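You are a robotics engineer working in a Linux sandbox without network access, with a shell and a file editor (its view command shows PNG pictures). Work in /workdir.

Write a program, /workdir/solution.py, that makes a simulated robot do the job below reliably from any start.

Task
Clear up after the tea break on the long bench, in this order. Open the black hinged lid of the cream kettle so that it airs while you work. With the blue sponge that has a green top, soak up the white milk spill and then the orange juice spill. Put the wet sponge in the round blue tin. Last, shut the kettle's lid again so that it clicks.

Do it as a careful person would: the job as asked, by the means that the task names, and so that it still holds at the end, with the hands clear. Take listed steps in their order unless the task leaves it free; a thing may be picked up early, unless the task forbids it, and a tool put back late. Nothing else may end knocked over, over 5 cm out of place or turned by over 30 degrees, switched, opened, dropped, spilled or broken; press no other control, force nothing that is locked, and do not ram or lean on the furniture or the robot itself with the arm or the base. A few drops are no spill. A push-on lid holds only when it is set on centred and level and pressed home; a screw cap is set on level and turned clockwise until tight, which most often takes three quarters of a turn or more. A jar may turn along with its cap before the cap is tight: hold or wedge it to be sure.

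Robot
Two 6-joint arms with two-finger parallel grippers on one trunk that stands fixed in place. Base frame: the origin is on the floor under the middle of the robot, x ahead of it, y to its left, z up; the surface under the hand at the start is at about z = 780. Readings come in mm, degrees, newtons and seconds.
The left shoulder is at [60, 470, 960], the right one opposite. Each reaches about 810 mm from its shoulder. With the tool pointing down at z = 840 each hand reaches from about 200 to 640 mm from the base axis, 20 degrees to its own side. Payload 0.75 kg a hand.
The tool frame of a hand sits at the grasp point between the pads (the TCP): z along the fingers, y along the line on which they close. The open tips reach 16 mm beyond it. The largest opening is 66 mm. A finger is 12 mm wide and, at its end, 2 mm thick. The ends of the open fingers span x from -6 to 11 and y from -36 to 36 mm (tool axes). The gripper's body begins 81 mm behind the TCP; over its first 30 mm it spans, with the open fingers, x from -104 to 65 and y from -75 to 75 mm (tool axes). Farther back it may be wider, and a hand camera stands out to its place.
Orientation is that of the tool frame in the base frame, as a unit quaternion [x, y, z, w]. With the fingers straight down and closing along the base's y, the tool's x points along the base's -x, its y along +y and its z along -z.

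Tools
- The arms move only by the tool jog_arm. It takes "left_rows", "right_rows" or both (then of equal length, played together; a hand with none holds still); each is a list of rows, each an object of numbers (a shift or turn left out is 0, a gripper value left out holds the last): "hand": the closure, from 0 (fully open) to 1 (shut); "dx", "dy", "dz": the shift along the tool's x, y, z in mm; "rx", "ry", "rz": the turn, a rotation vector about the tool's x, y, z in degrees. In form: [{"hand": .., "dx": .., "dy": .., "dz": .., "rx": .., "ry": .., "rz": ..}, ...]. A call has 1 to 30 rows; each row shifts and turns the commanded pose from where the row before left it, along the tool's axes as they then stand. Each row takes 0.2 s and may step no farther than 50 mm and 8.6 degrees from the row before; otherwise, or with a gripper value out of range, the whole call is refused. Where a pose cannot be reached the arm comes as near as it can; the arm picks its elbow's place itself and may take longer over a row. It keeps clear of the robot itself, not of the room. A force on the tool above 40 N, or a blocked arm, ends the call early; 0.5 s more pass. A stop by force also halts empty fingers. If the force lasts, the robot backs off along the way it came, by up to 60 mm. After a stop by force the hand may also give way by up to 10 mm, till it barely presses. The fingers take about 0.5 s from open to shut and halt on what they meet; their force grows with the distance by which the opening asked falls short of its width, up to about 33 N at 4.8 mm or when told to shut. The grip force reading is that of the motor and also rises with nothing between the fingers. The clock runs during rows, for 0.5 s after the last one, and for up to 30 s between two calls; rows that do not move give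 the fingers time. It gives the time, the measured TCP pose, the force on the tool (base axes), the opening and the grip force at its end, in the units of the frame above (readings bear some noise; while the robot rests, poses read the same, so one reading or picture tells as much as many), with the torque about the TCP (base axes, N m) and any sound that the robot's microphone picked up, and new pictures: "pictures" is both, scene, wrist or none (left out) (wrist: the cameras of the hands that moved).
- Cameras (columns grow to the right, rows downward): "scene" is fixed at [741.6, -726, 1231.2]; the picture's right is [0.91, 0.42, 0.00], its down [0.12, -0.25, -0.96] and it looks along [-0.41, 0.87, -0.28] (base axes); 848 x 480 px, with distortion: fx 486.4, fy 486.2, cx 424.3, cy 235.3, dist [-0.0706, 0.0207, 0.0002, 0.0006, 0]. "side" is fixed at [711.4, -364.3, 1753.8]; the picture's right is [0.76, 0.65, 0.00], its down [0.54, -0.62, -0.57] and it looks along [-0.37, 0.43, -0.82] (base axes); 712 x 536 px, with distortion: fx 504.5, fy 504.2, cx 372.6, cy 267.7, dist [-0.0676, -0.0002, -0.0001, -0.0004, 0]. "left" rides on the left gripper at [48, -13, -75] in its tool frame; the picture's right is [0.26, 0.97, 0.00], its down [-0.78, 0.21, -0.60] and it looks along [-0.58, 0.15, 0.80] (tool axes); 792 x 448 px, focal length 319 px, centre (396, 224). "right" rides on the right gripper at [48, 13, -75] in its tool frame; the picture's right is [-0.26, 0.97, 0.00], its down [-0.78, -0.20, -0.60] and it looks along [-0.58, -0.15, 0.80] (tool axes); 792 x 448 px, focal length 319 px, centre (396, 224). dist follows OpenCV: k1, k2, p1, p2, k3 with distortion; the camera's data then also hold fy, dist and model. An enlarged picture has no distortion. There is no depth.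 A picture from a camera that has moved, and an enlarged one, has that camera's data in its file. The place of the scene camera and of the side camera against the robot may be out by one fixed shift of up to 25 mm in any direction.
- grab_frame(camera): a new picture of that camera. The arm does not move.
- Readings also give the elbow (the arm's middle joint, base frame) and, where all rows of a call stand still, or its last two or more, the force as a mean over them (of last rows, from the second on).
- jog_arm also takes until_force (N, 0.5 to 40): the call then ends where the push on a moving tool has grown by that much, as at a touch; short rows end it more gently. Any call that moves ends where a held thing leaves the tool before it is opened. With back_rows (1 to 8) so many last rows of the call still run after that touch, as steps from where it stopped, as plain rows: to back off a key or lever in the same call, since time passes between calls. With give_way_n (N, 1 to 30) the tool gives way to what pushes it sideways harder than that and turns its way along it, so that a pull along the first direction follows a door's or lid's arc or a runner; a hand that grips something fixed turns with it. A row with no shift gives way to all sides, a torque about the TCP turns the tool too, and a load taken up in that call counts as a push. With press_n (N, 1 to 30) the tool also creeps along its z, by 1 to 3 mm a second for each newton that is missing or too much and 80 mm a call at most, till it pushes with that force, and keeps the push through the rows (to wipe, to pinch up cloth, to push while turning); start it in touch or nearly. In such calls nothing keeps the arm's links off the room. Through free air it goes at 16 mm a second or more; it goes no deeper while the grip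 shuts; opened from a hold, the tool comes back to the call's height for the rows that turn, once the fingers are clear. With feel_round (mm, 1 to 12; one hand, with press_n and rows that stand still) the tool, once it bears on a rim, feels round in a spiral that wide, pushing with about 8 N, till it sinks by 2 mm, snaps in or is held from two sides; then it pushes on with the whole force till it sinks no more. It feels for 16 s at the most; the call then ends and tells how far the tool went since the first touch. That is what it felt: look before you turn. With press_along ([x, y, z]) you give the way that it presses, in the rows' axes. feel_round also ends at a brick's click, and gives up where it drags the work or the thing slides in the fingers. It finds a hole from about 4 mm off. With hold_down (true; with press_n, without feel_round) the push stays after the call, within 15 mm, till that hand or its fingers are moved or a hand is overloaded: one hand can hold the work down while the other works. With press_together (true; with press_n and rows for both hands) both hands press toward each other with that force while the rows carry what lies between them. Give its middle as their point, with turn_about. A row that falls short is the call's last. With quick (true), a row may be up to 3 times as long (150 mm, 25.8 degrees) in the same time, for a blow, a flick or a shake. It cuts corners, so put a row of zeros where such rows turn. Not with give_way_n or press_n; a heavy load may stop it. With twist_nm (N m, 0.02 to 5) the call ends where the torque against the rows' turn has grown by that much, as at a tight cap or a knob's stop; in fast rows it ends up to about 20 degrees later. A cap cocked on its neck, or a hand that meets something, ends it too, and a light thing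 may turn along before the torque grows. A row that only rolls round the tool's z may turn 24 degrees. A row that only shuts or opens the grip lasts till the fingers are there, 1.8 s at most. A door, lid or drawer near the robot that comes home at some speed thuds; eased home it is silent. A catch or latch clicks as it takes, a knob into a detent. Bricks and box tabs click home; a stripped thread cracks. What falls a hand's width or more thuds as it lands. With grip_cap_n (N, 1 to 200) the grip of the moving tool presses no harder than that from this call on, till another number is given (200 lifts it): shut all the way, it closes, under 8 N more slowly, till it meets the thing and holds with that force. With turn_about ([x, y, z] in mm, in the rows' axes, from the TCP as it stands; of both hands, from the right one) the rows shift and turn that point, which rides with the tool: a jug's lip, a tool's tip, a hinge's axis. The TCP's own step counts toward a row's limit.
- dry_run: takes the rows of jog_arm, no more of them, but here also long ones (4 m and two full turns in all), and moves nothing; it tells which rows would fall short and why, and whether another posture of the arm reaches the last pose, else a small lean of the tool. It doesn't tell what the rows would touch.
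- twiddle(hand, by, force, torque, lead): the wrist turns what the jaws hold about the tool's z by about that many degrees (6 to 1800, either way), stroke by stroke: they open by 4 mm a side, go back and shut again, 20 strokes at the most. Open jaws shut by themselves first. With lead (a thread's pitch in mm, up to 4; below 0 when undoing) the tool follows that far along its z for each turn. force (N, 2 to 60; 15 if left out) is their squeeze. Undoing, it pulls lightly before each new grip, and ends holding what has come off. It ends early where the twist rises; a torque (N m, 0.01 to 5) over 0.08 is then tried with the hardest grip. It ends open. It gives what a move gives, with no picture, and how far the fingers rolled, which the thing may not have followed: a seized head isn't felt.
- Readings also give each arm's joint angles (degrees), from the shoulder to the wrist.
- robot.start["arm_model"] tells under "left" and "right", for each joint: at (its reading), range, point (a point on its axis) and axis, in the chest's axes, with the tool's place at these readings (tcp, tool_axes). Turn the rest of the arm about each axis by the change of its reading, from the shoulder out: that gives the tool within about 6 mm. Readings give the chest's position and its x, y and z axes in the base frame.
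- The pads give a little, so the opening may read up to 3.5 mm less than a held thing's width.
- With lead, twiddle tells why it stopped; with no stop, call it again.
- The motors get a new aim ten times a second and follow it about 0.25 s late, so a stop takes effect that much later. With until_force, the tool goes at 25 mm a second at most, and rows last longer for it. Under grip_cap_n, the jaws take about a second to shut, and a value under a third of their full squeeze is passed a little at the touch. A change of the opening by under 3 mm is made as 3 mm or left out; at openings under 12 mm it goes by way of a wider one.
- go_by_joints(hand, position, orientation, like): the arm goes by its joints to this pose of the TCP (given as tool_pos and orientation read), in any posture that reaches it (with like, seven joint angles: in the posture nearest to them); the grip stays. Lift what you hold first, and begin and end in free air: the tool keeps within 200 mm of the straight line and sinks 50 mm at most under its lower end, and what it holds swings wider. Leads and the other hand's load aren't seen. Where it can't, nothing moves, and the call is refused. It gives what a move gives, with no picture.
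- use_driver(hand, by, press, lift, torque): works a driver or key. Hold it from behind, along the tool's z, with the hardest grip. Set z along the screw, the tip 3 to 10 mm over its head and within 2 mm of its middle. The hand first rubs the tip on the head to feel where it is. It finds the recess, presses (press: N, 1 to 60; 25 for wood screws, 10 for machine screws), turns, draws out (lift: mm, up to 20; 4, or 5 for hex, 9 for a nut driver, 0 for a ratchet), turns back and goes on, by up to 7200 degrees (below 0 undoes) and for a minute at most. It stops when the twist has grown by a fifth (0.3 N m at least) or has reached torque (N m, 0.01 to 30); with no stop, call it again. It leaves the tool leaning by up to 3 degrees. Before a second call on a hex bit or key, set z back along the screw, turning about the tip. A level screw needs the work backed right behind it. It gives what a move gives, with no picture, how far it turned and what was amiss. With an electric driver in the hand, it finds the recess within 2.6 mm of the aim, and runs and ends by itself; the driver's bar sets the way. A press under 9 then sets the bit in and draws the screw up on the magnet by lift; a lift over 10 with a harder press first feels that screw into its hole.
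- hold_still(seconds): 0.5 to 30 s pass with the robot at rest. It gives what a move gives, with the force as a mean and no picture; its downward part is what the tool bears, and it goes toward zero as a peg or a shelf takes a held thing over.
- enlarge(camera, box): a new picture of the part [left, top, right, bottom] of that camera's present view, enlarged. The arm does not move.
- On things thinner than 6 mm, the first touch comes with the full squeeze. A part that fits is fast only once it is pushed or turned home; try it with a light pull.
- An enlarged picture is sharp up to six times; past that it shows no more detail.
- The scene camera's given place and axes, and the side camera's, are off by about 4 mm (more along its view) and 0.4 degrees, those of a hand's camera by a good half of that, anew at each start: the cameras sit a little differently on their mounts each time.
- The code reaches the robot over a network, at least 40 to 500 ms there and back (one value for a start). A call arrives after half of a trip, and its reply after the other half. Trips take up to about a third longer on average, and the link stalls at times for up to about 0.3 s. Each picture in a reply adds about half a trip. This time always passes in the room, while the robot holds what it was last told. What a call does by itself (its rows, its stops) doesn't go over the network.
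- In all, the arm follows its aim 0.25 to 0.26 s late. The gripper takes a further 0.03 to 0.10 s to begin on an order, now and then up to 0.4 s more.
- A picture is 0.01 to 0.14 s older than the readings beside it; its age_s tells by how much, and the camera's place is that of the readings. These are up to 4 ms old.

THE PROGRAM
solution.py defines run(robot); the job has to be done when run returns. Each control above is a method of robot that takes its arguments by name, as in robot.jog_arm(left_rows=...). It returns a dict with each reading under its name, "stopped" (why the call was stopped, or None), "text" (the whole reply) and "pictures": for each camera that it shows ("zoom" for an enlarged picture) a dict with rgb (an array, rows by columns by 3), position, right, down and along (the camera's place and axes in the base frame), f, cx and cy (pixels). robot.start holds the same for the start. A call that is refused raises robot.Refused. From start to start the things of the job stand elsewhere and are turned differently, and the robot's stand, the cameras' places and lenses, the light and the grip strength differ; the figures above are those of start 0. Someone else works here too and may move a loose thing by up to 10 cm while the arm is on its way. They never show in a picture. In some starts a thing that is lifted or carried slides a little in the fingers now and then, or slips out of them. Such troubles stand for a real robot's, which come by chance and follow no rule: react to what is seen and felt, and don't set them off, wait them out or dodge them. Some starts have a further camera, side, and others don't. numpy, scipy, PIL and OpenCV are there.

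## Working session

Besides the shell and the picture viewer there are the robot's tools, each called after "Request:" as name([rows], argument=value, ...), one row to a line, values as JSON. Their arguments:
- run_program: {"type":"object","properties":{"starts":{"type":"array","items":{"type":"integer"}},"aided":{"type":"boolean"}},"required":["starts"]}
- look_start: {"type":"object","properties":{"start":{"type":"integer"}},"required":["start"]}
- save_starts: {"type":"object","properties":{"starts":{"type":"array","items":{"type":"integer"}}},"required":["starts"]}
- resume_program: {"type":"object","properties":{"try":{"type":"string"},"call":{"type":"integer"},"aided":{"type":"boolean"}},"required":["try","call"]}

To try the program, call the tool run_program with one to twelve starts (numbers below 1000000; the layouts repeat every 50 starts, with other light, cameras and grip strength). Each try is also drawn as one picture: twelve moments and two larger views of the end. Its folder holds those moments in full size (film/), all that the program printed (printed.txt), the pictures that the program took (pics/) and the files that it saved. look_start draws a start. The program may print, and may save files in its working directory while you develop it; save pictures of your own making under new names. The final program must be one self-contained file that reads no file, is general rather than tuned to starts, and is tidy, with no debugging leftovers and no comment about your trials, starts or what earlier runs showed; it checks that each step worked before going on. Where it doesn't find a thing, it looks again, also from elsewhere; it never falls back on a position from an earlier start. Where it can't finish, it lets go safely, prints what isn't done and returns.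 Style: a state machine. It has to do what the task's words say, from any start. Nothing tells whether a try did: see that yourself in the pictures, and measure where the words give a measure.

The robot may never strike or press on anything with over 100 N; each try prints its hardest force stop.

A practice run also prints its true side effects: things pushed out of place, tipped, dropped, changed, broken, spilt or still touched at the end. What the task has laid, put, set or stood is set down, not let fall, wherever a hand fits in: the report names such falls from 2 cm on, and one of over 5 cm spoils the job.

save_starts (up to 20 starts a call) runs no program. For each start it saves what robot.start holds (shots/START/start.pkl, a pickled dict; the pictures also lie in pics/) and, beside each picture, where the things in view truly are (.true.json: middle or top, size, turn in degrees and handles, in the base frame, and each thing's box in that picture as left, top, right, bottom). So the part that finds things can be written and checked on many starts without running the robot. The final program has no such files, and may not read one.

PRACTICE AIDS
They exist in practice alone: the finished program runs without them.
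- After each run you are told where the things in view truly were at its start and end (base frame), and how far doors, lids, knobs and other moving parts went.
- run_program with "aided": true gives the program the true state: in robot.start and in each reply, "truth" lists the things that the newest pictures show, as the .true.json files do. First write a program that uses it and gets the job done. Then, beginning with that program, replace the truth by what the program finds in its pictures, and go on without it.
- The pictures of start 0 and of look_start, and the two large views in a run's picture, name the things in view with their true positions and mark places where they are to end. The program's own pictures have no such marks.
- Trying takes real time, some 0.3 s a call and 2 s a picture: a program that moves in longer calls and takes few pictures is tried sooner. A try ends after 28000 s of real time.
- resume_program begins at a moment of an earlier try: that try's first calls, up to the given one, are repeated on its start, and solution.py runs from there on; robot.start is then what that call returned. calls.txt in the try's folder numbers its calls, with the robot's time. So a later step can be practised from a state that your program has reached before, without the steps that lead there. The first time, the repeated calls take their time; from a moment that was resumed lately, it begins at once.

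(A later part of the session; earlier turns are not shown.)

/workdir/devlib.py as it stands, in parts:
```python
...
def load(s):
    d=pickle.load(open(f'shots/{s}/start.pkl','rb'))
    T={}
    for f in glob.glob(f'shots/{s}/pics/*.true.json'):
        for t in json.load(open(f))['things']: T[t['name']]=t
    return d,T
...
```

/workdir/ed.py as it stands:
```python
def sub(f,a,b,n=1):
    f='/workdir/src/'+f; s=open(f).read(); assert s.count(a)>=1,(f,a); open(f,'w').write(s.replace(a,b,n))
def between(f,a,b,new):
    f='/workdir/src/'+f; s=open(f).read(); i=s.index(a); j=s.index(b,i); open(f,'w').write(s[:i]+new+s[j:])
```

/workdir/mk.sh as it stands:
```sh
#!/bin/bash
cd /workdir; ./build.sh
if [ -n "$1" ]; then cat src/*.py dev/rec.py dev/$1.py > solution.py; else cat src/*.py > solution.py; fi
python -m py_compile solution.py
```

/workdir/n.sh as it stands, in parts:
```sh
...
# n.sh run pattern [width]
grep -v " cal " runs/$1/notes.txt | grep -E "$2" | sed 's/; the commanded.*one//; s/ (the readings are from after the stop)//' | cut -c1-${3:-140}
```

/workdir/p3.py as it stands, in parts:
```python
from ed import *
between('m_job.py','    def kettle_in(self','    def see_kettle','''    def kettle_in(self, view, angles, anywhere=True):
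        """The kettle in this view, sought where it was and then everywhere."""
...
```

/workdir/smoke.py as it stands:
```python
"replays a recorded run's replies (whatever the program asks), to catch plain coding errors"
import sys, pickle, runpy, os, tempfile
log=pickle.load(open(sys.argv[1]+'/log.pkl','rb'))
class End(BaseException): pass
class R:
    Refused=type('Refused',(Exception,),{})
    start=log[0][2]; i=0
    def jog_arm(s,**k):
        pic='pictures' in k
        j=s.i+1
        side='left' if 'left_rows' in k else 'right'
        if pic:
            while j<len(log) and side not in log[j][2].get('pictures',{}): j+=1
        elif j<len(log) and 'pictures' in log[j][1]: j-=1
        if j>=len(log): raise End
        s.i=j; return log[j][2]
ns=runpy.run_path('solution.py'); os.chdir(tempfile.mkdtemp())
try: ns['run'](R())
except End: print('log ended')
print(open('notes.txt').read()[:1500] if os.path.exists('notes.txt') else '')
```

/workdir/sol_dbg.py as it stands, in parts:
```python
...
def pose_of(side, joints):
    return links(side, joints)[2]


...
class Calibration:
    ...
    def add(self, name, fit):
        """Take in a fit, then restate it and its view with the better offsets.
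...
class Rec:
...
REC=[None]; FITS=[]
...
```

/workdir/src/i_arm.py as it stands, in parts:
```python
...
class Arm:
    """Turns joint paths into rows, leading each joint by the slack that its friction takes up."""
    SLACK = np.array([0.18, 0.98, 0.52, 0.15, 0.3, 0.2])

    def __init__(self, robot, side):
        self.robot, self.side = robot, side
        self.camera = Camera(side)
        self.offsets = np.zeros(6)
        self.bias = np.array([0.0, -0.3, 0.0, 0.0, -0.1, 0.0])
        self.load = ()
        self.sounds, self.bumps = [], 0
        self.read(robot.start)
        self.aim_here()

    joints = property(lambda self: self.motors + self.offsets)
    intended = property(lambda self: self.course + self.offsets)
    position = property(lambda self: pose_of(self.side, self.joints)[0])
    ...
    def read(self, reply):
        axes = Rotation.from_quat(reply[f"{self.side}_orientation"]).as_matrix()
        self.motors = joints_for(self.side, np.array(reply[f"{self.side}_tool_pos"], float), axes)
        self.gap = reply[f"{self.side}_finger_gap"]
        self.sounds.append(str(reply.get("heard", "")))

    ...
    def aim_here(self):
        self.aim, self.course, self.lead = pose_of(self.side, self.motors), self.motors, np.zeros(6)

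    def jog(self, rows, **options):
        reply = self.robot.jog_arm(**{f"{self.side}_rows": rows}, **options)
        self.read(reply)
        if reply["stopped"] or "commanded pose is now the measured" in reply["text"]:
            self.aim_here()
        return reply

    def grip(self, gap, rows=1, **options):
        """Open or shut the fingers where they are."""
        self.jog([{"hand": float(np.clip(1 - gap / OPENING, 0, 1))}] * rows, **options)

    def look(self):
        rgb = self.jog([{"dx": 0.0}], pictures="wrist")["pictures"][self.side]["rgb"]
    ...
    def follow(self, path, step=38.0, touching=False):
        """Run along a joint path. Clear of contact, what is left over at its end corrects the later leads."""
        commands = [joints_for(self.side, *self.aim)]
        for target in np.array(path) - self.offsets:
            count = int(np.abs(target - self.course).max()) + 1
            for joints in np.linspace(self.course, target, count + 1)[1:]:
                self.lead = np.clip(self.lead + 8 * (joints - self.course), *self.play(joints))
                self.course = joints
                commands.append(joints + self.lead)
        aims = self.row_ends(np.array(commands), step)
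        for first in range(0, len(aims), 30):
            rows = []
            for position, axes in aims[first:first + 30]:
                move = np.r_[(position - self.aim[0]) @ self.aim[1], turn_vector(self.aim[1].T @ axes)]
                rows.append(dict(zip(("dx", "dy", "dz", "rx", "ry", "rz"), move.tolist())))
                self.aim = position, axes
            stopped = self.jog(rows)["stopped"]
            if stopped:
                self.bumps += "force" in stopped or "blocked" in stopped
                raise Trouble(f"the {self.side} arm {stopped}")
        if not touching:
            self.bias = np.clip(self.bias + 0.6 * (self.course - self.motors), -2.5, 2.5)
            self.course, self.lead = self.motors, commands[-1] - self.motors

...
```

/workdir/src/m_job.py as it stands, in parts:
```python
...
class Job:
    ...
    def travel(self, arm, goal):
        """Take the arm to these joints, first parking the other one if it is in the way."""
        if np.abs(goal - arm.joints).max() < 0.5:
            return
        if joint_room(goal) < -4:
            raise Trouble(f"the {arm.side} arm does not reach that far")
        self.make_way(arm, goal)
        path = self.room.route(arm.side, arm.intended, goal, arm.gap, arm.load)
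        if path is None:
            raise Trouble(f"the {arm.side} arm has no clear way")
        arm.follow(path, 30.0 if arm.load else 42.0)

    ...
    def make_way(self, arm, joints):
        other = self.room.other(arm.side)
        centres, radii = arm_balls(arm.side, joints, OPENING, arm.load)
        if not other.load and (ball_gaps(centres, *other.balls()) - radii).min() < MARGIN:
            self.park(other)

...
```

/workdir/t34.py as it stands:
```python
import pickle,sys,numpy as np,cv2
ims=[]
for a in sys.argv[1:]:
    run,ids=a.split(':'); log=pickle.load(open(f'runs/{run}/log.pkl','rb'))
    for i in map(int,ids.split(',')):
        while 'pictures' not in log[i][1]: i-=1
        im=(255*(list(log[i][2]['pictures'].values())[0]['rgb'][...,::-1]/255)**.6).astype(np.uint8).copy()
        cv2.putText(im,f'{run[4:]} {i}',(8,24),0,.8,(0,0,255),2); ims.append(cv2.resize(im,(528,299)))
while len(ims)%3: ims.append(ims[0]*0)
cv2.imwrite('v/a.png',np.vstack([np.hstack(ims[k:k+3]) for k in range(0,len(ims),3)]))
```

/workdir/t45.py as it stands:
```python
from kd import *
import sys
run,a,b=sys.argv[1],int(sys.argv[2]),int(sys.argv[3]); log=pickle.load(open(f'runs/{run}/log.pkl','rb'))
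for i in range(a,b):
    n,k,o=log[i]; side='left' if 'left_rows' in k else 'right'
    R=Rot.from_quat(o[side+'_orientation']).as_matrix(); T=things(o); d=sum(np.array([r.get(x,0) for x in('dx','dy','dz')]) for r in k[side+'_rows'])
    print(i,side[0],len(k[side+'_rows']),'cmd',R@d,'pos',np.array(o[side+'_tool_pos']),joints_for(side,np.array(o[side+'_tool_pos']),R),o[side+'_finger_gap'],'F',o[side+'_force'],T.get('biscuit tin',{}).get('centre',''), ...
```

```bash
cd /workdir && export OMP_NUM_THREADS=1 && python - <<'E'
import pickle,glob,re,collections
log=pickle.load(open('runs/036_start88/log.pkl','rb'))
for i in (95,96,97): print(i,[l for l in log[i][2]['text'].split('\n') if l.startswith(('right_joint','right hand','right_tool','right_orient'))])
for f in sorted(glob.glob('runs/0*/log.pkl')):
    seen=set()
    for i,(n,k,o) in enumerate(pickle.load(open(f,'rb'))[1:]):
        for line in o.get('text','').split('\n'):
            if ('out of reach' in line or 'leant' in line) and line not in seen: seen.add(line); print(f,i+1,line[:220])
E
```

```text
95 ['right_tool_pos: [617.1, -267.9, 845.1]', 'right_orientation: [0.909, -0.257, 0.316, 0.096]', 'right_joint angles: [30.8, 45.2, 0.0, 69.9, -43.5, 54.2, -94.8]']
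96 ['right_tool_pos: [616.9, -268.6, 845.0]', 'right_orientation: [0.908, -0.257, 0.315, 0.097]', 'right_joint angles: [30.7, 45.3, 0.0, 69.9, -43.4, 54.3, -94.9]', "right hand out of reach, approached as far as the arm can: row 1 (row 1: the arm can't take that pose from this posture; short by 0.0 mm and 3.0 degrees)"]
97 ['right_tool_pos: [615.6, -268.3, 848.8]', 'right_orientation: [0.902, -0.263, 0.331, 0.083]', 'right_joint angles: [30.9, 43.6, 0.0, 73.0, -45.9, 51.6, -90.9]']
runs/003_start0/log.pkl 29 right hand out of reach, approached as far as the arm can: row 12 (row 12: joint 5 at its end (1 is at the shoulder); short by 3.0 mm and 2.0 degrees)
runs/005_start0/log.pkl 11 left hand out of reach, approached as far as the arm can: row 1 (row 1: joint 2 at its end (1 is at the shoulder); short by 5.0 mm and 0.0 degrees)
runs/005_start0/log.pkl 13 left hand out of reach, approached as far as the arm can: row 1 (row 1: joint 2 at its end (1 is at the shoulder); short by 38.0 mm and 0.0 degrees)
runs/005_start0/log.pkl 15 left hand out of reach, approached as far as the arm can: row 14 (row 14: joint 2 at its end (1 is at the shoulder); short by 5.0 mm and 0.0 degrees)
runs/005_start0/log.pkl 16 left hand out of reach, approached as far as the arm can: row 1 (row 1: joint 2 at its end (1 is at the shoulder); short by 12.0 mm and 0.0 degrees)
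runs/005_start0/log.pkl 19 left hand out of reach, approached as far as the arm can: row 2 (row 2: joint 2 at its end (1 is at the shoulder); short by 9.0 mm and 0.0 degrees)
runs/005_start0/log.pkl 20 left hand out of reach, approached as far as the arm can: row 1 (row 1: joint 2 at its end (1 is at the shoulder); short by 22.0 mm and 0.0 degrees)
runs/005_start0/log.pkl 23 left hand out of reach, approached as far as the arm can: row 2 (row 2: joint 2 at its end (1 is at the shoulder); short by 8.0 mm and 0.0 degrees)
runs/005_start0/log.pkl 24 left hand out of reach, approached as far as the arm can: row 1 (row 1: the arm is stretched; short by 24.0 mm and 0.0 degrees)
runs/007_start10/log.pkl 18 right hand out of reach, approached as far as the arm can: row 1 (row 1: the arm can't take that pose from this posture; short by 0.0 mm and 3.0 degrees)
runs/032_start10/log.pkl 97 the right forearm leant on something, up to 10 N
runs/032_start10/log.pkl 134 the right forearm leant on something, up to 5 N
runs/032_start10/log.pkl 135 the right forearm leant on something, up to 15 N
runs/032_start10/log.pkl 137 the right forearm leant on something, up to 12 N
runs/032_start10/log.pkl 138 the right forearm leant on something, up to 6 N
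runs/032_start4/log.pkl 100 the right forearm leant on something, up to 25 N
runs/032_start6/log.pkl 138 the right forearm leant on something, up to 8 N
runs/032_start6/log.pkl 139 the right forearm leant on something, up to 21 N
runs/032_start6/log.pkl 140 the right forearm leant on something, up to 20 N
runs/032_start6/log.pkl 142 the right forearm leant on something, up to 6 N
runs/036_start88/log.pkl 96 right hand out of reach, approached as far as the arm can: row 1 (row 1: the arm can't take that pose from this posture; short by 0.0 mm and 3.0 degrees)
```

```bash
cd /workdir && export OMP_NUM_THREADS=1 && cat > p4.py <<'E'
from ed import *
sub('i_arm.py','''    SLACK = np.array([0.18, 0.98, 0.52, 0.15, 0.3, 0.2])
''','''    SLACK = np.array([0.18, 0.98, 0.52, 0.15, 0.3, 0.2])
    BIAS, MOST_BIAS = np.array([0.0, -0.3, 0.0, 0.0, -0.1, 0.0]), 2.5
''')
sub('i_arm.py','''        self.offsets = np.zeros(6)
        self.bias = np.array([0.0, -0.3, 0.0, 0.0, -0.1, 0.0])
''','''        self.offsets, self.bias = np.zeros(6), self.BIAS
''')
sub('i_arm.py','''        self.gap = reply[f"{self.side}_finger_gap"]
''','''        self.gap, self.posture = reply[f"{self.side}_finger_gap"], list(reply[f"{self.side}_joint angles"])
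''')
sub('i_arm.py','''self.motors, np.zeros(6)

''','''self.motors, np.zeros(6)
        self.adrift = False

    def regain_aim(self):
        """Rows are relative, so after a command that fell short the aim has to be set anew, in free air."""
        if self.adrift or np.abs(self.bias).max() >= self.MOST_BIAS:
            position, axes = pose_of(self.side, self.motors)
            reply = self.robot.go_by_joints(hand=self.side, position=position.tolist(), like=self.posture,
                                            orientation=Rotation.from_matrix(axes).as_quat().tolist())
            self.aim_here()
            self.read(reply)
            self.bias = self.BIAS

''')
sub('i_arm.py','''            self.aim_here()
        return reply
''','''            self.aim_here()
        self.adrift |= "out of reach" in reply["text"]
        return reply
''')
sub('i_arm.py','(self.course - self.motors), -2.5, 2.5)','(self.course - self.motors), -self.MOST_BIAS, self.MOST_BIAS)')
sub('m_job.py','''        self.make_way(arm, goal)
        path =''','''        arm.regain_aim()
        self.make_way(arm, goal)
        path =''')
E
PYTHONPATH=. python p4.py && cat > dev/e5.py <<'E'
def run(robot):
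    r=REC[0]=Rec(robot); arm=Arm(r,'right'); arm.adrift=True
    print(arm.motors,arm.position); arm.regain_aim(); print(r.log[-1][2]['text'].split('truth')[0][-700:]); print(arm.motors,arm.position,r.clock)
    for goal in (arm.joints+[0,-15,0,0,0,0],[10,10,70,0,80,0],[-21,1.4,111,60,101,58],[-21,3.4,109,60,101,58]):
        arm.follow([np.array(goal,float)]); print('miss',(goal-arm.motors).round(2),'bias',arm.bias.round(2))
E
./mk.sh e5
```

```text
(no output)
```

Request:
resume_program(try="runs/036_start88", call=103, aided=true)

```text
start 88: the program ran to its end; ended at 271 s after 5 calls; force stops 0; side effects: sponge was let fall 3 cm into its place; picture: runs/037_start88/film.png
truly, at the start (base frame, mm): kettle lid middle [380.0, -304.0, 979.0], turned to -0.0 degrees (shut 0.0, open 82.0); sponge middle [303.0, 165.0, 796.0]; biscuit tin middle [642.0, -280.0, 822.0], turned -15.0 degrees; kettle middle [380.0, -332.0, 878.0], turned -90.0 degrees; old television middle [673.0, 590.0, 1272.0], turned -90.0 degrees; kettle switch middle [283.0, -356.0, 802.0], turned to -0.0 degrees (shut 0.0, open 14.0); yellow pot middle [400.0, -490.0, 830.0], turned 180.0 degrees
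truly, at the end (base frame, mm): kettle lid middle [381.0, -355.0, 1036.0], turned to 82.0 degrees (shut 0.0, open 82.0); sponge middle [630.0, -272.0, 800.0]; biscuit tin middle [638.0, -276.0, 822.0], turned -18.0 degrees; kettle middle [380.0, -333.0, 878.0], turned -89.0 degrees; yellow pot middle [400.0, -490.0, 830.0], turned 180.0 degrees; kettle switch middle [284.0, -359.0, 802.0], turned to 0.0 degrees (shut 0.0, open 14.0); old television middle [673.0, 590.0, 1272.0], turned -90.0 degrees
truly, parts that move: kettle lid turns from 0 (shut) to 82 (open) degrees: -0 at the start, -0 to 82 on the way, 82 at the end; kettle switch turns from 0 (shut) to 14 (open) degrees: -0 at the start, -0 to -0 on the way, 0 at the end
[ 30.5  34.7  72.3 -43.3  53.1 -93.3] [ 621.7 -265.8  938.7]
eft_tool_pos: [368.0, 322.9, 1150.1]
left_orientation: [0.405, 0.79, -0.286, 0.361]
left_force: [4.9, -0.1, 0.8]
left_wrist_torque: [0.06, 0.09, -0.06]
left_finger_gap: 65.7
left_gripper_force: 0.1
left_joint angles: [-0.4, -22.5, 0.0, 111.5, 52.1, 71.2, -63.6]
left_elbow: [-0.1, 470.0, 1260.0]
right_tool_pos: [621.7, -266.0, 935.9]
right_orientation: [0.887, -0.284, 0.364, 0.036]
right_force: [3.2, 1.7, 5.3]
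right_wrist_torque: [-0.1, 0.11, -0.12]
right_finger_gap: 66.1
right_gripper_force: 0.1
right_joint angles: [30.6, 35.0, 0.0, 72.3, -43.6, 53.1, -93.0]
right_elbow: [250.2, -358.0, 1171.9]
chest position: [0.0, -0.0, 960.1]
chest axes: [[1.0, 0.0, 0.0], [0.0, 1.0, 0.0], [0.0, 0.0, 1.0]]
[ 30.6  35.   72.4 -43.5  53.1 -93. ] [ 621.7 -266.   935.9] 259.6
miss [-0.1 -0.9 -0.4 -0.2  0.2 -0.1] bias [-0.  -0.9 -0.2 -0.1  0.  -0.1]
miss [-0.  -0.1 -0.1  0.2 -0.1 -0. ] bias [-0.1 -0.9 -0.3  0.  -0.  -0.1]
miss [ 0.1  0.3 -0.1  0.4  0.1  0.1] bias [-0.  -0.8 -0.4  0.3  0.1 -0. ]
miss [-0.1  0.2 -0.3 -0.1 -0.  -0.2] bias [-0.1 -0.7 -0.5  0.2  0.  -0.1]
```

```bash
cd /workdir && export OMP_NUM_THREADS=1 && cat > p4.py <<'E'
from ed import *
sub('i_arm.py','''            position, axes = pose_of(self.side, self.motors)
            reply = self.robot.go_by''','''            self.adrift, self.bias = False, self.BIAS
            position, axes = pose_of(self.side, self.motors)
            reply = self.robot.go_by''')
sub('i_arm.py','''            self.read(reply)
            self.bias = self.BIAS
''','''            self.read(reply)
''')
E
PYTHONPATH=. python p4.py && ./mk.sh d2 && cp solution.py sol_038.py && python smoke.py runs/018_start30 | head -3
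```

```text
Traceback (most recent call last):
  File "/workdir/smoke.py", line 18, in <module>
    try: ns['run'](R())
         ~~~~~~~~~^^^^^
  File "solution.py", line 1789, in run
    try: r.job.run()
         ~~~~~~~~~^^
  File "solution.py", line 1155, in run
    state = self.attempt(state) or self.recover
            ~~~~~~~~~~~~^^^^^^^
  File "solution.py", line 1160, in attempt
    return action(*arguments)
  File "solution.py", line 1322, in pry_catch
    self.travel_to(arm, *self.kettle_pose(*Kettle.spout_pose(facing, 70)))
    ~~~~~~~~~~~~~~^^^^^^^^^^^^^^^^^^^^^^^^^^^^^^^^^^^^^^^^^^^^^^^^^^^^^^^^
  File "solution.py", line 1222, in travel_to
    self.travel(arm, joints_for(arm.side, position, axes))
    ~~~~~~~~~~~^^^^^^^^^^^^^^^^^^^^^^^^^^^^^^^^^^^^^^^^^^^
  File "solution.py", line 1214, in travel
    arm.regain_aim()
    ~~~~~~~~~~~~~~^^
  File "solution.py", line 931, in regain_aim
    reply = self.robot.go_by_joints(hand=self.side, position=position.tolist(), like=self.posture,
                                    orientation=Rotation.from_matrix(axes).as_quat().tolist())
  File "solution.py", line 1754, in f
    o=getattr(s.r,name)(**k); s.log.append((name,k,o)); s.take(o); return o
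      ~~~~~~~^^^^^^^^^^
AttributeError: 'R' object has no attribute 'go_by_joints'
```

Request:
run_program(starts=[80,100,121,128,115,119,133,135,139,136,137,120], aided=true)

```text
start 80: the program ran to its end; ended at 412 s after 146 calls; force stops 0; side effects: none; picture: runs/038_start80/film.png
truly, at the start (base frame, mm): kettle lid middle [430.0, -354.0, 979.0], turned to -0.0 degrees (shut 0.0, open 82.0); sponge middle [342.0, 218.0, 796.0]; biscuit tin middle [682.0, -306.0, 822.0], turned -171.0 degrees; kettle middle [430.0, -382.0, 878.0], turned -90.0 degrees; kettle switch middle [333.0, -406.0, 802.0], turned to -0.0 degrees (shut 0.0, open 14.0); old television middle [723.0, 540.0, 1272.0], turned -90.0 degrees
truly, at the end (base frame, mm): kettle lid middle [432.0, -353.0, 979.0], turned to -0.0 degrees (shut 0.0, open 82.0); sponge middle [722.0, -297.0, 800.0]; biscuit tin middle [682.0, -304.0, 822.0], turned -172.0 degrees; kettle middle [432.0, -381.0, 878.0], turned -91.0 degrees; kettle switch middle [335.0, -403.0, 802.0], turned to 0.0 degrees (shut 0.0, open 14.0); yellow pot middle [450.0, -540.0, 830.0], turned 180.0 degrees; old television middle [723.0, 540.0, 1272.0], turned -90.0 degrees
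truly, parts that move: kettle lid turns from 0 (shut) to 82 (open) degrees: -0 at the start, -0 to 82 on the way, -0 at the end; kettle switch turns from 0 (shut) to 14 (open) degrees: -0 at the start, -0 to -0 on the way, 0 at the end
All done.

start 100: the program ran to its end; ended at 369 s after 125 calls; force stops 0; side effects: none; picture: runs/038_start100/film.png
truly, at the start (base frame, mm): kettle lid middle [380.0, -254.0, 979.0], turned to -0.0 degrees (shut 0.0, open 82.0); sponge middle [327.0, 237.0, 796.0]; biscuit tin middle [645.0, -167.0, 822.0], turned -141.0 degrees; kettle middle [380.0, -282.0, 878.0], turned -90.0 degrees; kettle switch middle [283.0, -306.0, 802.0], turned to -0.0 degrees (shut 0.0, open 14.0); old television middle [673.0, 640.0, 1272.0], turned -90.0 degrees; yellow pot middle [400.0, -440.0, 830.0], turned 180.0 degrees
truly, at the end (base frame, mm): kettle lid middle [381.0, -267.0, 979.0], turned to -0.0 degrees (shut 0.0, open 82.0); sponge middle [657.0, -158.0, 800.0]; biscuit tin middle [636.0, -171.0, 822.0], turned -138.0 degrees; yellow pot middle [400.0, -440.0, 830.0], turned 180.0 degrees; kettle middle [387.0, -294.0, 878.0], turned -78.0 degrees; kettle switch middle [297.0, -338.0, 802.0], turned to 0.0 degrees (shut 0.0, open 14.0); old television middle [673.0, 640.0, 1272.0], turned -90.0 degrees
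truly, parts that move: kettle lid turns from 0 (shut) to 82 (open) degrees: -0 at the start, -0 to 82 on the way, -0 at the end; kettle switch turns from 0 (shut) to 14 (open) degrees: -0 at the start, -0 to -0 on the way, 0 at the end
All done.

start 121: the program ran to its end; ended at 391 s after 151 calls; force stops 0; side effects: none; picture: runs/038_start121/film.png
truly, at the start (base frame, mm): kettle lid middle [381.0, -203.0, 979.0], turned to -0.0 degrees (shut 0.0, open 82.0); sponge middle [355.0, 256.0, 796.0]; biscuit tin middle [622.0, -26.0, 822.0], turned -27.0 degrees; kettle middle [380.0, -231.0, 878.0], turned -90.0 degrees; kettle switch middle [283.0, -255.0, 802.0], turned to -0.0 degrees (shut 0.0, open 14.0); old television middle [672.0, 690.0, 1272.0], turned -90.0 degrees
truly, at the end (base frame, mm): kettle lid middle [382.0, -204.0, 979.0], turned to -0.0 degrees (shut 0.0, open 82.0); sponge middle [624.0, -30.0, 800.0]; biscuit tin middle [618.0, -26.0, 822.0], turned -26.0 degrees; yellow pot middle [400.0, -390.0, 830.0], turned -180.0 degrees; kettle middle [383.0, -232.0, 878.0], turned -88.0 degrees; old television middle [672.0, 690.0, 1272.0], turned -90.0 degrees; kettle switch middle [287.0, -258.0, 802.0], turned to 0.0 degrees (shut 0.0, open 14.0)
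truly, parts that move: kettle lid turns from 0 (shut) to 82 (open) degrees: -0 at the start, -0 to 82 on the way, -0 at the end; kettle switch turns from 0 (shut) to 14 (open) degrees: -0 at the start, -0 to -0 on the way, 0 at the end
All done.

start 128: the program ran to its end; ended at 346 s after 142 calls; force stops 0; side effects: sponge was let fall 3 cm into its place; picture: runs/038_start128/film.png
truly, at the start (base frame, mm): kettle lid middle [430.0, -254.0, 979.0], turned to -0.0 degrees (shut 0.0, open 82.0); sponge middle [337.0, 177.0, 796.0]; biscuit tin middle [681.0, -94.0, 822.0], turned -150.0 degrees; kettle middle [430.0, -282.0, 878.0], turned -90.0 degrees; kettle switch middle [333.0, -306.0, 802.0], turned to -0.0 degrees (shut 0.0, open 14.0)
truly, at the end (base frame, mm): kettle lid middle [431.0, -255.0, 979.0], turned to -0.0 degrees (shut 0.0, open 82.0); sponge middle [634.0, -77.0, 800.0]; biscuit tin middle [659.0, -85.0, 822.0], turned -152.0 degrees; yellow pot middle [450.0, -440.0, 830.0], turned 180.0 degrees; kettle switch middle [335.0, -310.0, 802.0], turned to 0.0 degrees (shut 0.0, open 14.0); kettle middle [431.0, -283.0, 878.0], turned -88.0 degrees
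truly, parts that move: kettle lid turns from 0 (shut) to 82 (open) degrees: -0 at the start, -0 to 82 on the way, -0 at the end; kettle switch turns from 0 (shut) to 14 (open) degrees: -0 at the start, -0 to -0 on the way, 0 at the end
All done.

start 115: the program ran to its end; ended at 366 s after 133 calls; force stops 0; side effects: sponge was let fall 2 cm into its place; picture: runs/038_start115/film.png
truly, at the start (base frame, mm): kettle lid middle [331.0, -253.0, 979.0], turned to -0.0 degrees (shut 0.0, open 82.0); sponge middle [263.0, 290.0, 796.0]; biscuit tin middle [588.0, -98.0, 822.0], turned -49.0 degrees; kettle middle [330.0, -281.0, 878.0], turned -90.0 degrees; old television middle [622.0, 640.0, 1272.0], turned -90.0 degrees; kettle switch middle [233.0, -305.0, 802.0], turned to -0.0 degrees (shut 0.0, open 14.0); yellow pot middle [350.0, -440.0, 830.0], turned -180.0 degrees
truly, at the end (base frame, mm): kettle lid middle [332.0, -255.0, 979.0], turned to -0.0 degrees (shut 0.0, open 82.0); sponge middle [557.0, -107.0, 800.0]; biscuit tin middle [588.0, -98.0, 822.0], turned -50.0 degrees; yellow pot middle [350.0, -440.0, 830.0], turned -180.0 degrees; old television middle [622.0, 640.0, 1272.0], turned -90.0 degrees; kettle middle [331.0, -283.0, 878.0], turned -90.0 degrees; kettle switch middle [235.0, -307.0, 802.0], turned to 0.0 degrees (shut 0.0, open 14.0)
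truly, parts that move: kettle lid turns from 0 (shut) to 82 (open) degrees: -0 at the start, -0 to 81.9 on the way, -0 at the end; kettle switch turns from 0 (shut) to 14 (open) degrees: -0 at the start, -0 to -0 on the way, 0 at the end
All done.

start 119: the program ran to its end; ended at 415 s after 148 calls; force stops 0; side effects: sponge was let fall 3 cm into its place; picture: runs/038_start119/film.png
truly, at the start (base frame, mm): kettle lid middle [331.0, -253.0, 979.0], turned to -0.0 degrees (shut 0.0, open 82.0); sponge middle [326.0, 228.0, 796.0]; biscuit tin middle [587.0, -96.0, 822.0], turned -72.0 degrees; kettle middle [330.0, -281.0, 878.0], turned -90.0 degrees; old television middle [622.0, 640.0, 1272.0], turned -90.0 degrees; kettle switch middle [233.0, -305.0, 802.0], turned to -0.0 degrees (shut 0.0, open 14.0); yellow pot middle [350.0, -440.0, 830.0], turned -180.0 degrees
truly, at the end (base frame, mm): kettle lid middle [333.0, -252.0, 979.0], turned to -0.0 degrees (shut 0.0, open 82.0); sponge middle [562.0, -105.0, 800.0]; biscuit tin middle [587.0, -96.0, 822.0], turned -72.0 degrees; yellow pot middle [350.0, -440.0, 830.0], turned -180.0 degrees; old television middle [622.0, 640.0, 1272.0], turned -90.0 degrees; kettle middle [333.0, -280.0, 878.0], turned -89.0 degrees; kettle switch middle [237.0, -306.0, 802.0], turned to 0.0 degrees (shut 0.0, open 14.0)
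truly, parts that move: kettle lid turns from 0 (shut) to 82 (open) degrees: -0 at the start, -0 to 82 on the way, -0 at the end; kettle switch turns from 0 (shut) to 14 (open) degrees: -0 at the start, -0 to -0 on the way, 0 at the end
All done.

start 133: the program ran to its end; ended at 355 s after 142 calls; force stops 0; side effects: sponge was let fall 3 cm into its place; picture: runs/038_start133/film.png
truly, at the start (base frame, mm): kettle lid middle [380.0, -304.0, 979.0], turned to -0.0 degrees (shut 0.0, open 82.0); sponge middle [320.0, 106.0, 796.0]; biscuit tin middle [645.0, -217.0, 822.0], turned 67.0 degrees; kettle middle [380.0, -332.0, 878.0], turned -90.0 degrees; kettle switch middle [283.0, -356.0, 802.0], turned to -0.0 degrees (shut 0.0, open 14.0); old television middle [673.0, 590.0, 1272.0], turned -90.0 degrees
truly, at the end (base frame, mm): kettle lid middle [382.0, -303.0, 979.0], turned to -0.0 degrees (shut 0.0, open 82.0); sponge middle [645.0, -217.0, 800.0]; biscuit tin middle [644.0, -218.0, 822.0], turned 67.0 degrees; yellow pot middle [400.0, -490.0, 830.0], turned 180.0 degrees; kettle middle [381.0, -331.0, 878.0], turned -90.0 degrees; old television middle [673.0, 590.0, 1272.0], turned -90.0 degrees; kettle switch middle [284.0, -355.0, 802.0], turned to 0.0 degrees (shut 0.0, open 14.0)
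truly, parts that move: kettle lid turns from 0 (shut) to 82 (open) degrees: -0 at the start, -0 to 82 on the way, -0 at the end; kettle switch turns from 0 (shut) to 14 (open) degrees: -0 at the start, -0 to -0 on the way, 0 at the end
All done.

start 135: the program ran to its end; ended at 356 s after 132 calls; force stops 0; side effects: sponge was let fall 3 cm into its place; picture: runs/038_start135/film.png
truly, at the start (base frame, mm): kettle lid middle [330.0, -254.0, 979.0], turned to -0.0 degrees (shut 0.0, open 82.0); sponge middle [277.0, 323.0, 796.0]; biscuit tin middle [583.0, -135.0, 822.0], turned 119.0 degrees; kettle middle [330.0, -282.0, 878.0], turned -90.0 degrees; old television middle [623.0, 640.0, 1272.0], turned -90.0 degrees; kettle switch middle [233.0, -306.0, 802.0], turned to -0.0 degrees (shut 0.0, open 14.0); yellow pot middle [350.0, -440.0, 830.0], turned 180.0 degrees
truly, at the end (base frame, mm): kettle lid middle [332.0, -256.0, 979.0], turned to -0.0 degrees (shut 0.0, open 82.0); sponge middle [575.0, -144.0, 800.0]; biscuit tin middle [579.0, -140.0, 822.0], turned 122.0 degrees; old television middle [623.0, 640.0, 1272.0], turned -90.0 degrees; yellow pot middle [350.0, -440.0, 830.0], turned 180.0 degrees; kettle middle [333.0, -284.0, 878.0], turned -87.0 degrees; kettle switch middle [237.0, -312.0, 802.0], turned to 0.0 degrees (shut 0.0, open 14.0)
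truly, parts that move: kettle lid turns from 0 (shut) to 82 (open) degrees: -0 at the start, -0 to 81.9 on the way, -0 at the end; kettle switch turns from 0 (shut) to 14 (open) degrees: -0 at the start, -0 to -0 on the way, 0 at the end
All done.

start 139: the program ran to its end; ended at 364 s after 135 calls; force stops 0; side effects: sponge was let fall 2 cm into its place; picture: runs/038_start139/film.png
truly, at the start (base frame, mm): kettle lid middle [331.0, -253.0, 979.0], turned to -0.0 degrees (shut 0.0, open 82.0); sponge middle [322.0, 241.0, 796.0]; biscuit tin middle [584.0, -158.0, 822.0], turned -82.0 degrees; kettle middle [330.0, -281.0, 878.0], turned -90.0 degrees; kettle switch middle [233.0, -305.0, 802.0], turned to -0.0 degrees (shut 0.0, open 14.0); old television middle [622.0, 640.0, 1272.0], turned -90.0 degrees; yellow pot middle [350.0, -440.0, 830.0], turned -180.0 degrees
truly, at the end (base frame, mm): kettle lid middle [331.0, -255.0, 979.0], turned to -0.0 degrees (shut 0.0, open 82.0); sponge middle [544.0, -150.0, 800.0]; biscuit tin middle [584.0, -158.0, 822.0], turned -82.0 degrees; old television middle [622.0, 640.0, 1272.0], turned -90.0 degrees; yellow pot middle [350.0, -440.0, 830.0], turned -180.0 degrees; kettle middle [331.0, -283.0, 878.0], turned -89.0 degrees; kettle switch middle [235.0, -309.0, 802.0], turned to 0.0 degrees (shut 0.0, open 14.0)
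truly, parts that move: kettle lid turns from 0 (shut) to 82 (open) degrees: -0 at the start, -0 to 81.9 on the way, -0 at the end; kettle switch turns from 0 (shut) to 14 (open) degrees: -0 at the start, -0 to -0 on the way, 0 at the end
All done.

start 136: the program ran to its end; ended at 314 s after 113 calls; force stops 1, the hardest at 42 N; side effects: none; picture: runs/038_start136/film.png
truly, at the start (base frame, mm): kettle lid middle [330.0, -254.0, 979.0], turned to -0.0 degrees (shut 0.0, open 82.0); sponge middle [389.0, 244.0, 796.0]; biscuit tin middle [544.0, -79.0, 822.0], turned -6.0 degrees; kettle middle [330.0, -282.0, 878.0], turned -90.0 degrees; kettle switch middle [233.0, -306.0, 802.0], turned to -0.0 degrees (shut 0.0, open 14.0); yellow pot middle [350.0, -440.0, 830.0], turned 180.0 degrees
truly, at the end (base frame, mm): kettle lid middle [331.0, -256.0, 979.0], turned to -0.0 degrees (shut 0.0, open 82.0); sponge middle [532.0, -78.0, 800.0]; biscuit tin middle [542.0, -76.0, 822.0], turned -6.0 degrees; old television middle [623.0, 640.0, 1272.0], turned -90.0 degrees; yellow pot middle [350.0, -440.0, 830.0], turned 180.0 degrees; kettle middle [332.0, -284.0, 878.0], turned -88.0 degrees; kettle switch middle [236.0, -311.0, 802.0], turned to 0.0 degrees (shut 0.0, open 14.0)
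truly, parts that move: kettle lid turns from 0 (shut) to 82 (open) degrees: -0 at the start, -0 to 81.9 on the way, -0 at the end; kettle switch turns from 0 (shut) to 14 (open) degrees: -0 at the start, -0 to -0 on the way, 0 at the end
put_away: the left arm stopped in row 5 (left hand): the force on the tool passed its limit at 42 N (the readings are from after the stop); the commanded pose is now the measured one
All done.

start 137: the program ran to its end; ended at 139 s after 53 calls; force stops 4, the hardest at 48 N; side effects: none; picture: runs/038_start137/film.png
truly, at the start (base frame, mm): kettle lid middle [330.0, -254.0, 979.0], turned to -0.0 degrees (shut 0.0, open 82.0); sponge middle [359.0, 278.0, 796.0]; biscuit tin middle [530.0, -92.0, 822.0], turned 84.0 degrees; kettle middle [330.0, -282.0, 878.0], turned -90.0 degrees; old television middle [623.0, 640.0, 1272.0], turned -90.0 degrees; kettle switch middle [233.0, -306.0, 802.0], turned to -0.0 degrees (shut 0.0, open 14.0)
truly, at the end (base frame, mm): kettle lid middle [331.0, -304.0, 1036.0], turned to 81.9 degrees (shut 0.0, open 82.0); sponge middle [359.0, 278.0, 796.0]; biscuit tin middle [530.0, -92.0, 822.0], turned 84.0 degrees; yellow pot middle [350.0, -440.0, 830.0], turned 180.0 degrees; old television middle [623.0, 640.0, 1272.0], turned -90.0 degrees; kettle middle [330.0, -282.0, 878.0], turned -90.0 degrees; kettle switch middle [234.0, -307.0, 802.0], turned to 0.0 degrees (shut 0.0, open 14.0)
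truly, parts that move: kettle lid turns from 0 (shut) to 82 (open) degrees: -0 at the start, -0 to 81.9 on the way, 81.9 at the end; kettle switch turns from 0 (shut) to 14 (open) degrees: -0 at the start, -0 to -0 on the way, 0 at the end
pick_sponge: the left arm stopped in row 4 (left hand): the force on the tool passed its limit at 40 N (the readings are from after the stop); the commanded pose is now the measured one
find_sponge: the left arm stopped in row 4 (left hand): the force on the tool passed its limit at 40 N (the readings are from after the stop); the commanded pose is now the measured one
find_sponge: the left arm stopped in row 5 (left hand): the arm was blocked (hand on something outside); the commanded pose is now the measured one
pick_sponge: the left arm stopped in row 6 (left hand): the force on the tool passed its limit at 48 N (the readings are from after the stop); the commanded pose is now the measured one
pick_sponge: the left arm stopped in row 10 (left hand): the force on the tool passed its limit at 48 N (the readings are from after the stop); the commanded pose is now the measured one
Not done: soak up the milk; soak up the juice; put the sponge in the tin; shut the kettle's lid

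start 120: the program ran to its end; ended at 348 s after 136 calls; force stops 0; side effects: sponge was let fall 3 cm into its place; picture: runs/038_start120/film.png
truly, at the start (base frame, mm): kettle lid middle [380.0, -204.0, 979.0], turned to -0.0 degrees (shut 0.0, open 82.0); sponge middle [305.0, 221.0, 796.0]; biscuit tin middle [636.0, -104.0, 822.0], turned -98.0 degrees; kettle middle [380.0, -232.0, 878.0], turned -90.0 degrees; kettle switch middle [283.0, -256.0, 802.0], turned to -0.0 degrees (shut 0.0, open 14.0)
truly, at the end (base frame, mm): kettle lid middle [380.0, -204.0, 979.0], turned to -0.0 degrees (shut 0.0, open 82.0); sponge middle [647.0, -88.0, 800.0]; biscuit tin middle [636.0, -104.0, 822.0], turned -98.0 degrees; yellow pot middle [400.0, -390.0, 830.0], turned 180.0 degrees; kettle middle [380.0, -232.0, 878.0], turned -90.0 degrees; old television middle [673.0, 690.0, 1272.0], turned -90.0 degrees; kettle switch middle [284.0, -256.0, 802.0], turned to 0.0 degrees (shut 0.0, open 14.0)
truly, parts that move: kettle lid turns from 0 (shut) to 82 (open) degrees: -0 at the start, -0 to 82 on the way, -0 at the end; kettle switch turns from 0 (shut) to 14 (open) degrees: -0 at the start, -0 to -0 on the way, 0 at the end
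All done.
```

```bash
cd /workdir && export OMP_NUM_THREADS=1 && sed -n '/swung/,$p' runs/038_start137/notes.txt | sed 's/; the commanded.*one//; s/ (the readings are from after the stop)//' | cut -c1-150; python t45.py 038_start137 33 45 2>&1 | cut -c1-130; echo; sed -n '/swung/,$p' runs/038_start136/notes.txt | grep -E "corner|stock|pick|TROUBLE| tin |over|wipe " | cut -c1-150
```

```text
[26] 64s swung | lid 78.80 [0 0 0] 0
[31] 73s tinfit [545.7 -17.6 779.4 59.3 3.6 -2.9] 0.30 56 | lid 81.90 [0 0 0] 0
[31] 73s stock l {juice: [74, 403]} T None S [-6 530] C None 
[31] 73s corner [322 889 0] 
[34] 82s tinfit [520.7 -91.1 780.9 -34.2 -0.3 0.6] 0.87 134 
[34] 82s stock r {juice: [75, 403], milk: [-10, 233]} T [197 162] S [-6 529] C [323 889] 
[36] 88s tinfit [410.5 178.3 780.3 18.6 -0.3 0.6] 0.20 92 
[36] 88s cal sponge l 5.32 [73.4 -4.8] 
[36] 88s stock l {juice: [71, 393], milk: [-10, 233]} T [197 162] S [36 521] C [409 843] 
[36] 88s corner [70 532 0] 
[36] 88s pick left 0 10.53 1 40.00 
[39] 101s cal sponge l 1.96 [26.5 1.6] 
[39] 101s sponge [359.7 282.6 779.4 12.1 -1.7 0.5] 0.88 140 [359 278 796] 
[40] 104s TROUBLE pick_sponge the left arm stopped in row 4 (left hand): the force on the tool passed its limit at 40 N [359 278 796] 
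[44] 109s TROUBLE find_sponge the left arm stopped in row 4 (left hand): the force on the tool passed its limit at 40 N [359 278 796] 
[45] 111s TROUBLE find_sponge the left arm stopped in row 5 (left hand): the arm was blocked (hand on something outside) [359 278 796] 
[47] 114s cal sponge l 0.47 [-1.1 5.4] 
[47] 114s pick left 0 11.73 1 40.00 
[48] 121s TROUBLE pick_sponge the left arm stopped in row 6 (left hand): the force on the tool passed its limit at 48 N [359 278 796] 
[50] 124s cal sponge l 0.35 [-3.7 3.5] 
[50] 124s pick left 0 11.56 1 40.00 
[51] 132s TROUBLE pick_sponge the left arm stopped in row 10 (left hand): the force on the tool passed its limit at 48 N [359 278 796] 
33 r 1 cmd [0. 0. 0.] pos [ 264.6 -163.6 1113.2] [ 43.2 -12.8  99.7  25.7  73.1  62.7] 65.8 F [-6.8, -8.7, -6.7] [530.0, -92.0, 82
34 r 1 cmd [0. 0. 0.] pos [ 264.7 -163.3 1113.3] [ 43.3 -12.7  99.6  25.7  73.1  62.8] 65.8 F [-7.9, -7.9, -5.6] [530.0, -92.0, 82
35 l 13 cmd [105.8 136.5 138.9] pos [ 283.5  526.  1211.1] [-20.3 -33.7 100.8  41.2  98.6  94.1] 66.0 F [8.1, -6.3, 11.0] [530.0, 
36 l 1 cmd [0. 0. 0.] pos [ 283.   526.7 1211.2] [-20.1 -33.9 100.9  41.1  98.4  94.5] 66.0 F [6.2, -5.7, 8.9] [530.0, -92.0, 822.
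37 l 20 cmd [ 231.6  -33.6 -262.5] pos [364.9 265.1 885.8] [-33.7  10.5 111.4  -0.5  58.3 -51.5] 66.0 F [4.8, -6.2, 8.4] [530.0, -
38 l 1 cmd [0. 0. 0.] pos [364.6 264.8 885.4] [-33.7  10.5 111.5  -0.7  58.3 -51.4] 66.0 F [4.0, -7.3, 9.4] [530.0, -92.0, 822.0] 
39 l 1 cmd [0. 0. 0.] pos [364.2 264.8 885. ] [-33.7  10.5 111.6  -0.8  58.1 -51.3] 66.0 F [2.3, -5.9, 7.4] [530.0, -92.0, 822.0] 
40 l 5 cmd [  4.8  42.  -19.9] pos [359.3 263.2 880.8] [-31.7   7.3 117.4  -7.   49.9 -36.3] 66.0 F [-12.2, 4.1, -2.0] [530.0, -92
41 l 1 cmd [0. 0. 0.] pos [361.1 263.9 881.9] [-31.8   7.5 116.8  -6.1  50.6 -37.3] 66.0 F [-11.1, 4.7, 0.0] [530.0, -92.0, 822.0]
42 l 4 cmd [ 3.2  3.5 41.6] pos [358.  265.4 904.1] [-31.7   5.3 114.9  -6.2  55.9 -36.8] 66.0 F [2.3, -9.7, -17.1] [530.0, -92.0,
43 l 1 cmd [ 0.8 -1.4 14.4] pos [358.8 262.8 918.7] [-31.8   3.1 114.7  -6.5  56.2 -36.5] 66.0 F [2.3, -9.2, -16.4] [530.0, -92.0,
44 l 7 cmd [-58.   37.7 179.1] pos [342.1 252.6 955.9] [-31.2   0.8 110.3 -12.6  66.6 -36. ] 66.0 F [3.9, -0.8, 6.6] [530.0, -92.0

[30] 75s stock l {juice: [126, 400]} T None S [92 507] C None 
[30] 75s corner None 
[32] 79s stock l {juice: [103, 399], milk: [-2, 247]} T [217 193] S [82 485] C None 
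[32] 79s corner None 
[34] 85s cal tin l 0.72 [-3.8 7.2] 
[34] 85s stock l {juice: [94, 388], milk: [-13, 239]} T [206 184] S [69 503] C None 
[34] 85s corner None 
[36] 93s cal tin l 0.97 [7.2 -5.4] 
[36] 93s stock l {juice: [94, 388], milk: [-13, 238]} T [208 183] S [63 495] C None 
[36] 93s corner None 
[36] 93s pick left 0 -84.74 -1 40.00 
[47] 124s wipe milk [313.5 -21.3 780 ] -52.71 38.83 
[56] 158s wipe juice [420 129.6 780 ] -63.40 38.67 
[64] 185s tin [533.6 -77.6 780 ] [544 -79 822] 11.90 [-50.7 63.5 35.4 8.3 44.1 165.6] 
[65] 190s TROUBLE put_away the left arm stopped in row 5 (left hand): the force on the tool passed its limit at 42 N (the readings are from after the 
[67] 193s tin [533.6 -77.6 780 ] [544 -79 822] 12.27 [-50.8 63.4 34.8 6.5 46.2 166.5] 
[71] 210s cal tin r 0.85 [3.5 -15.8] 
[87] 246s cal tin r 0.58 [-3.5 13.8] 
```

View /workdir/runs/038_start137/film.png

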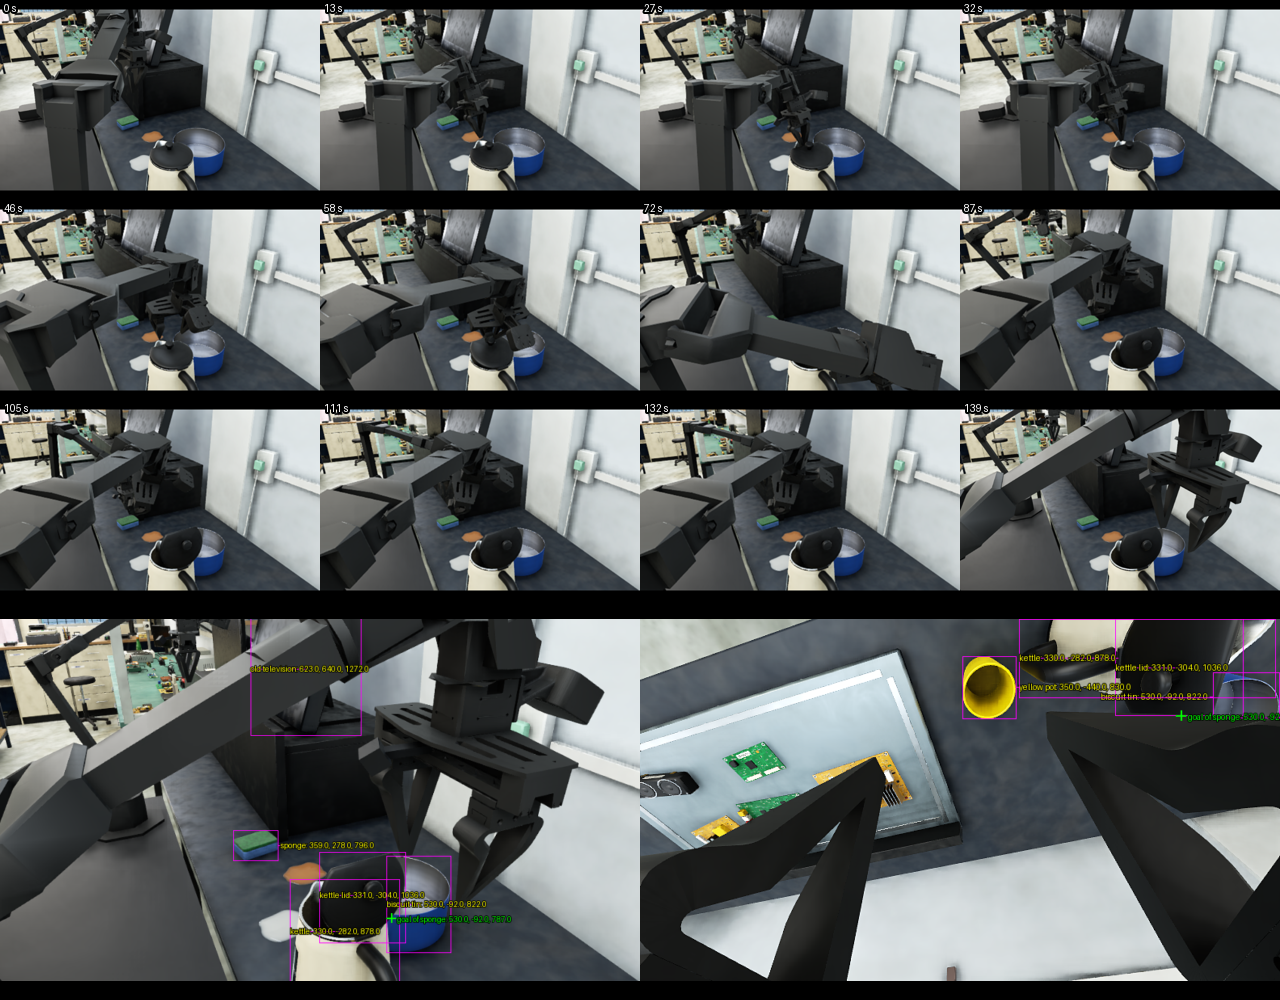

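```bash
cd /workdir && python t34.py 038_start137:31,36,39 038_start136:30,32,34,36 038_start139:31 038_start135:31; for r in runs/03[5-8]_*; do echo -n "${r:5} "; grep -E "s corner" $r/notes.txt | sed -E 's/.*corner //' | tr '\n' ' '; echo; done | cut -c1-100
```

```text
035_start50 [82 533 0]  [91 546 0]  
035_start51 [85 521 0]  [99 546 0]  
035_start56 [111 543 0]  [113 553 0]  
035_start61 [93 558 0]  [86 557 0]  
035_start64 [80 544 0]  [89 548 0]  
035_start66 [86 556 0]  [94 549 0]  
035_start71 [92 549 0]  [94 546 0]  
035_start78 [59 539 0]  [89 549 0]  
035_start80 [80 515 0]  [87 530 0]  
035_start88 [88 532 0]  [98 541 0]  
036_start50 [86 544 0]  [87 547 0]  
036_start64 [85 547 0]  [89 547 0]  
036_start71 [95 540 0]  [85 544 0]  
036_start78 [51 541 0]  [90 551 0]  
036_start80 [78 514 0]  [90 520 0]  
036_start88 [87 533 0]  [94 536 0]  
037_start88 
038_start100 [73 541 0]  [82 550 0]  
038_start115 [91 553 0]  [103 547 0]  
038_start119 [95 583 0]  [103 545 0]  
038_start120 [121 575 0]  [94 546 0]  
038_start121 [104 531 0]  [94 530 0]  
038_start128 [59 543 0]  [62 564 0]  
038_start133 [113 546 0]  [102 537 0]  
038_start135 [88 539 0]  [82 539 0]  
038_start136 None  None  None  None  
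038_start137 [322 889 0]  [70 532 0]  
038_start139 [102 563 0]  [100 554 0]  
038_start80 [82 520 0]  [97 535 0]  grep: runs/037_start88/notes.txt: No such file or directory
```

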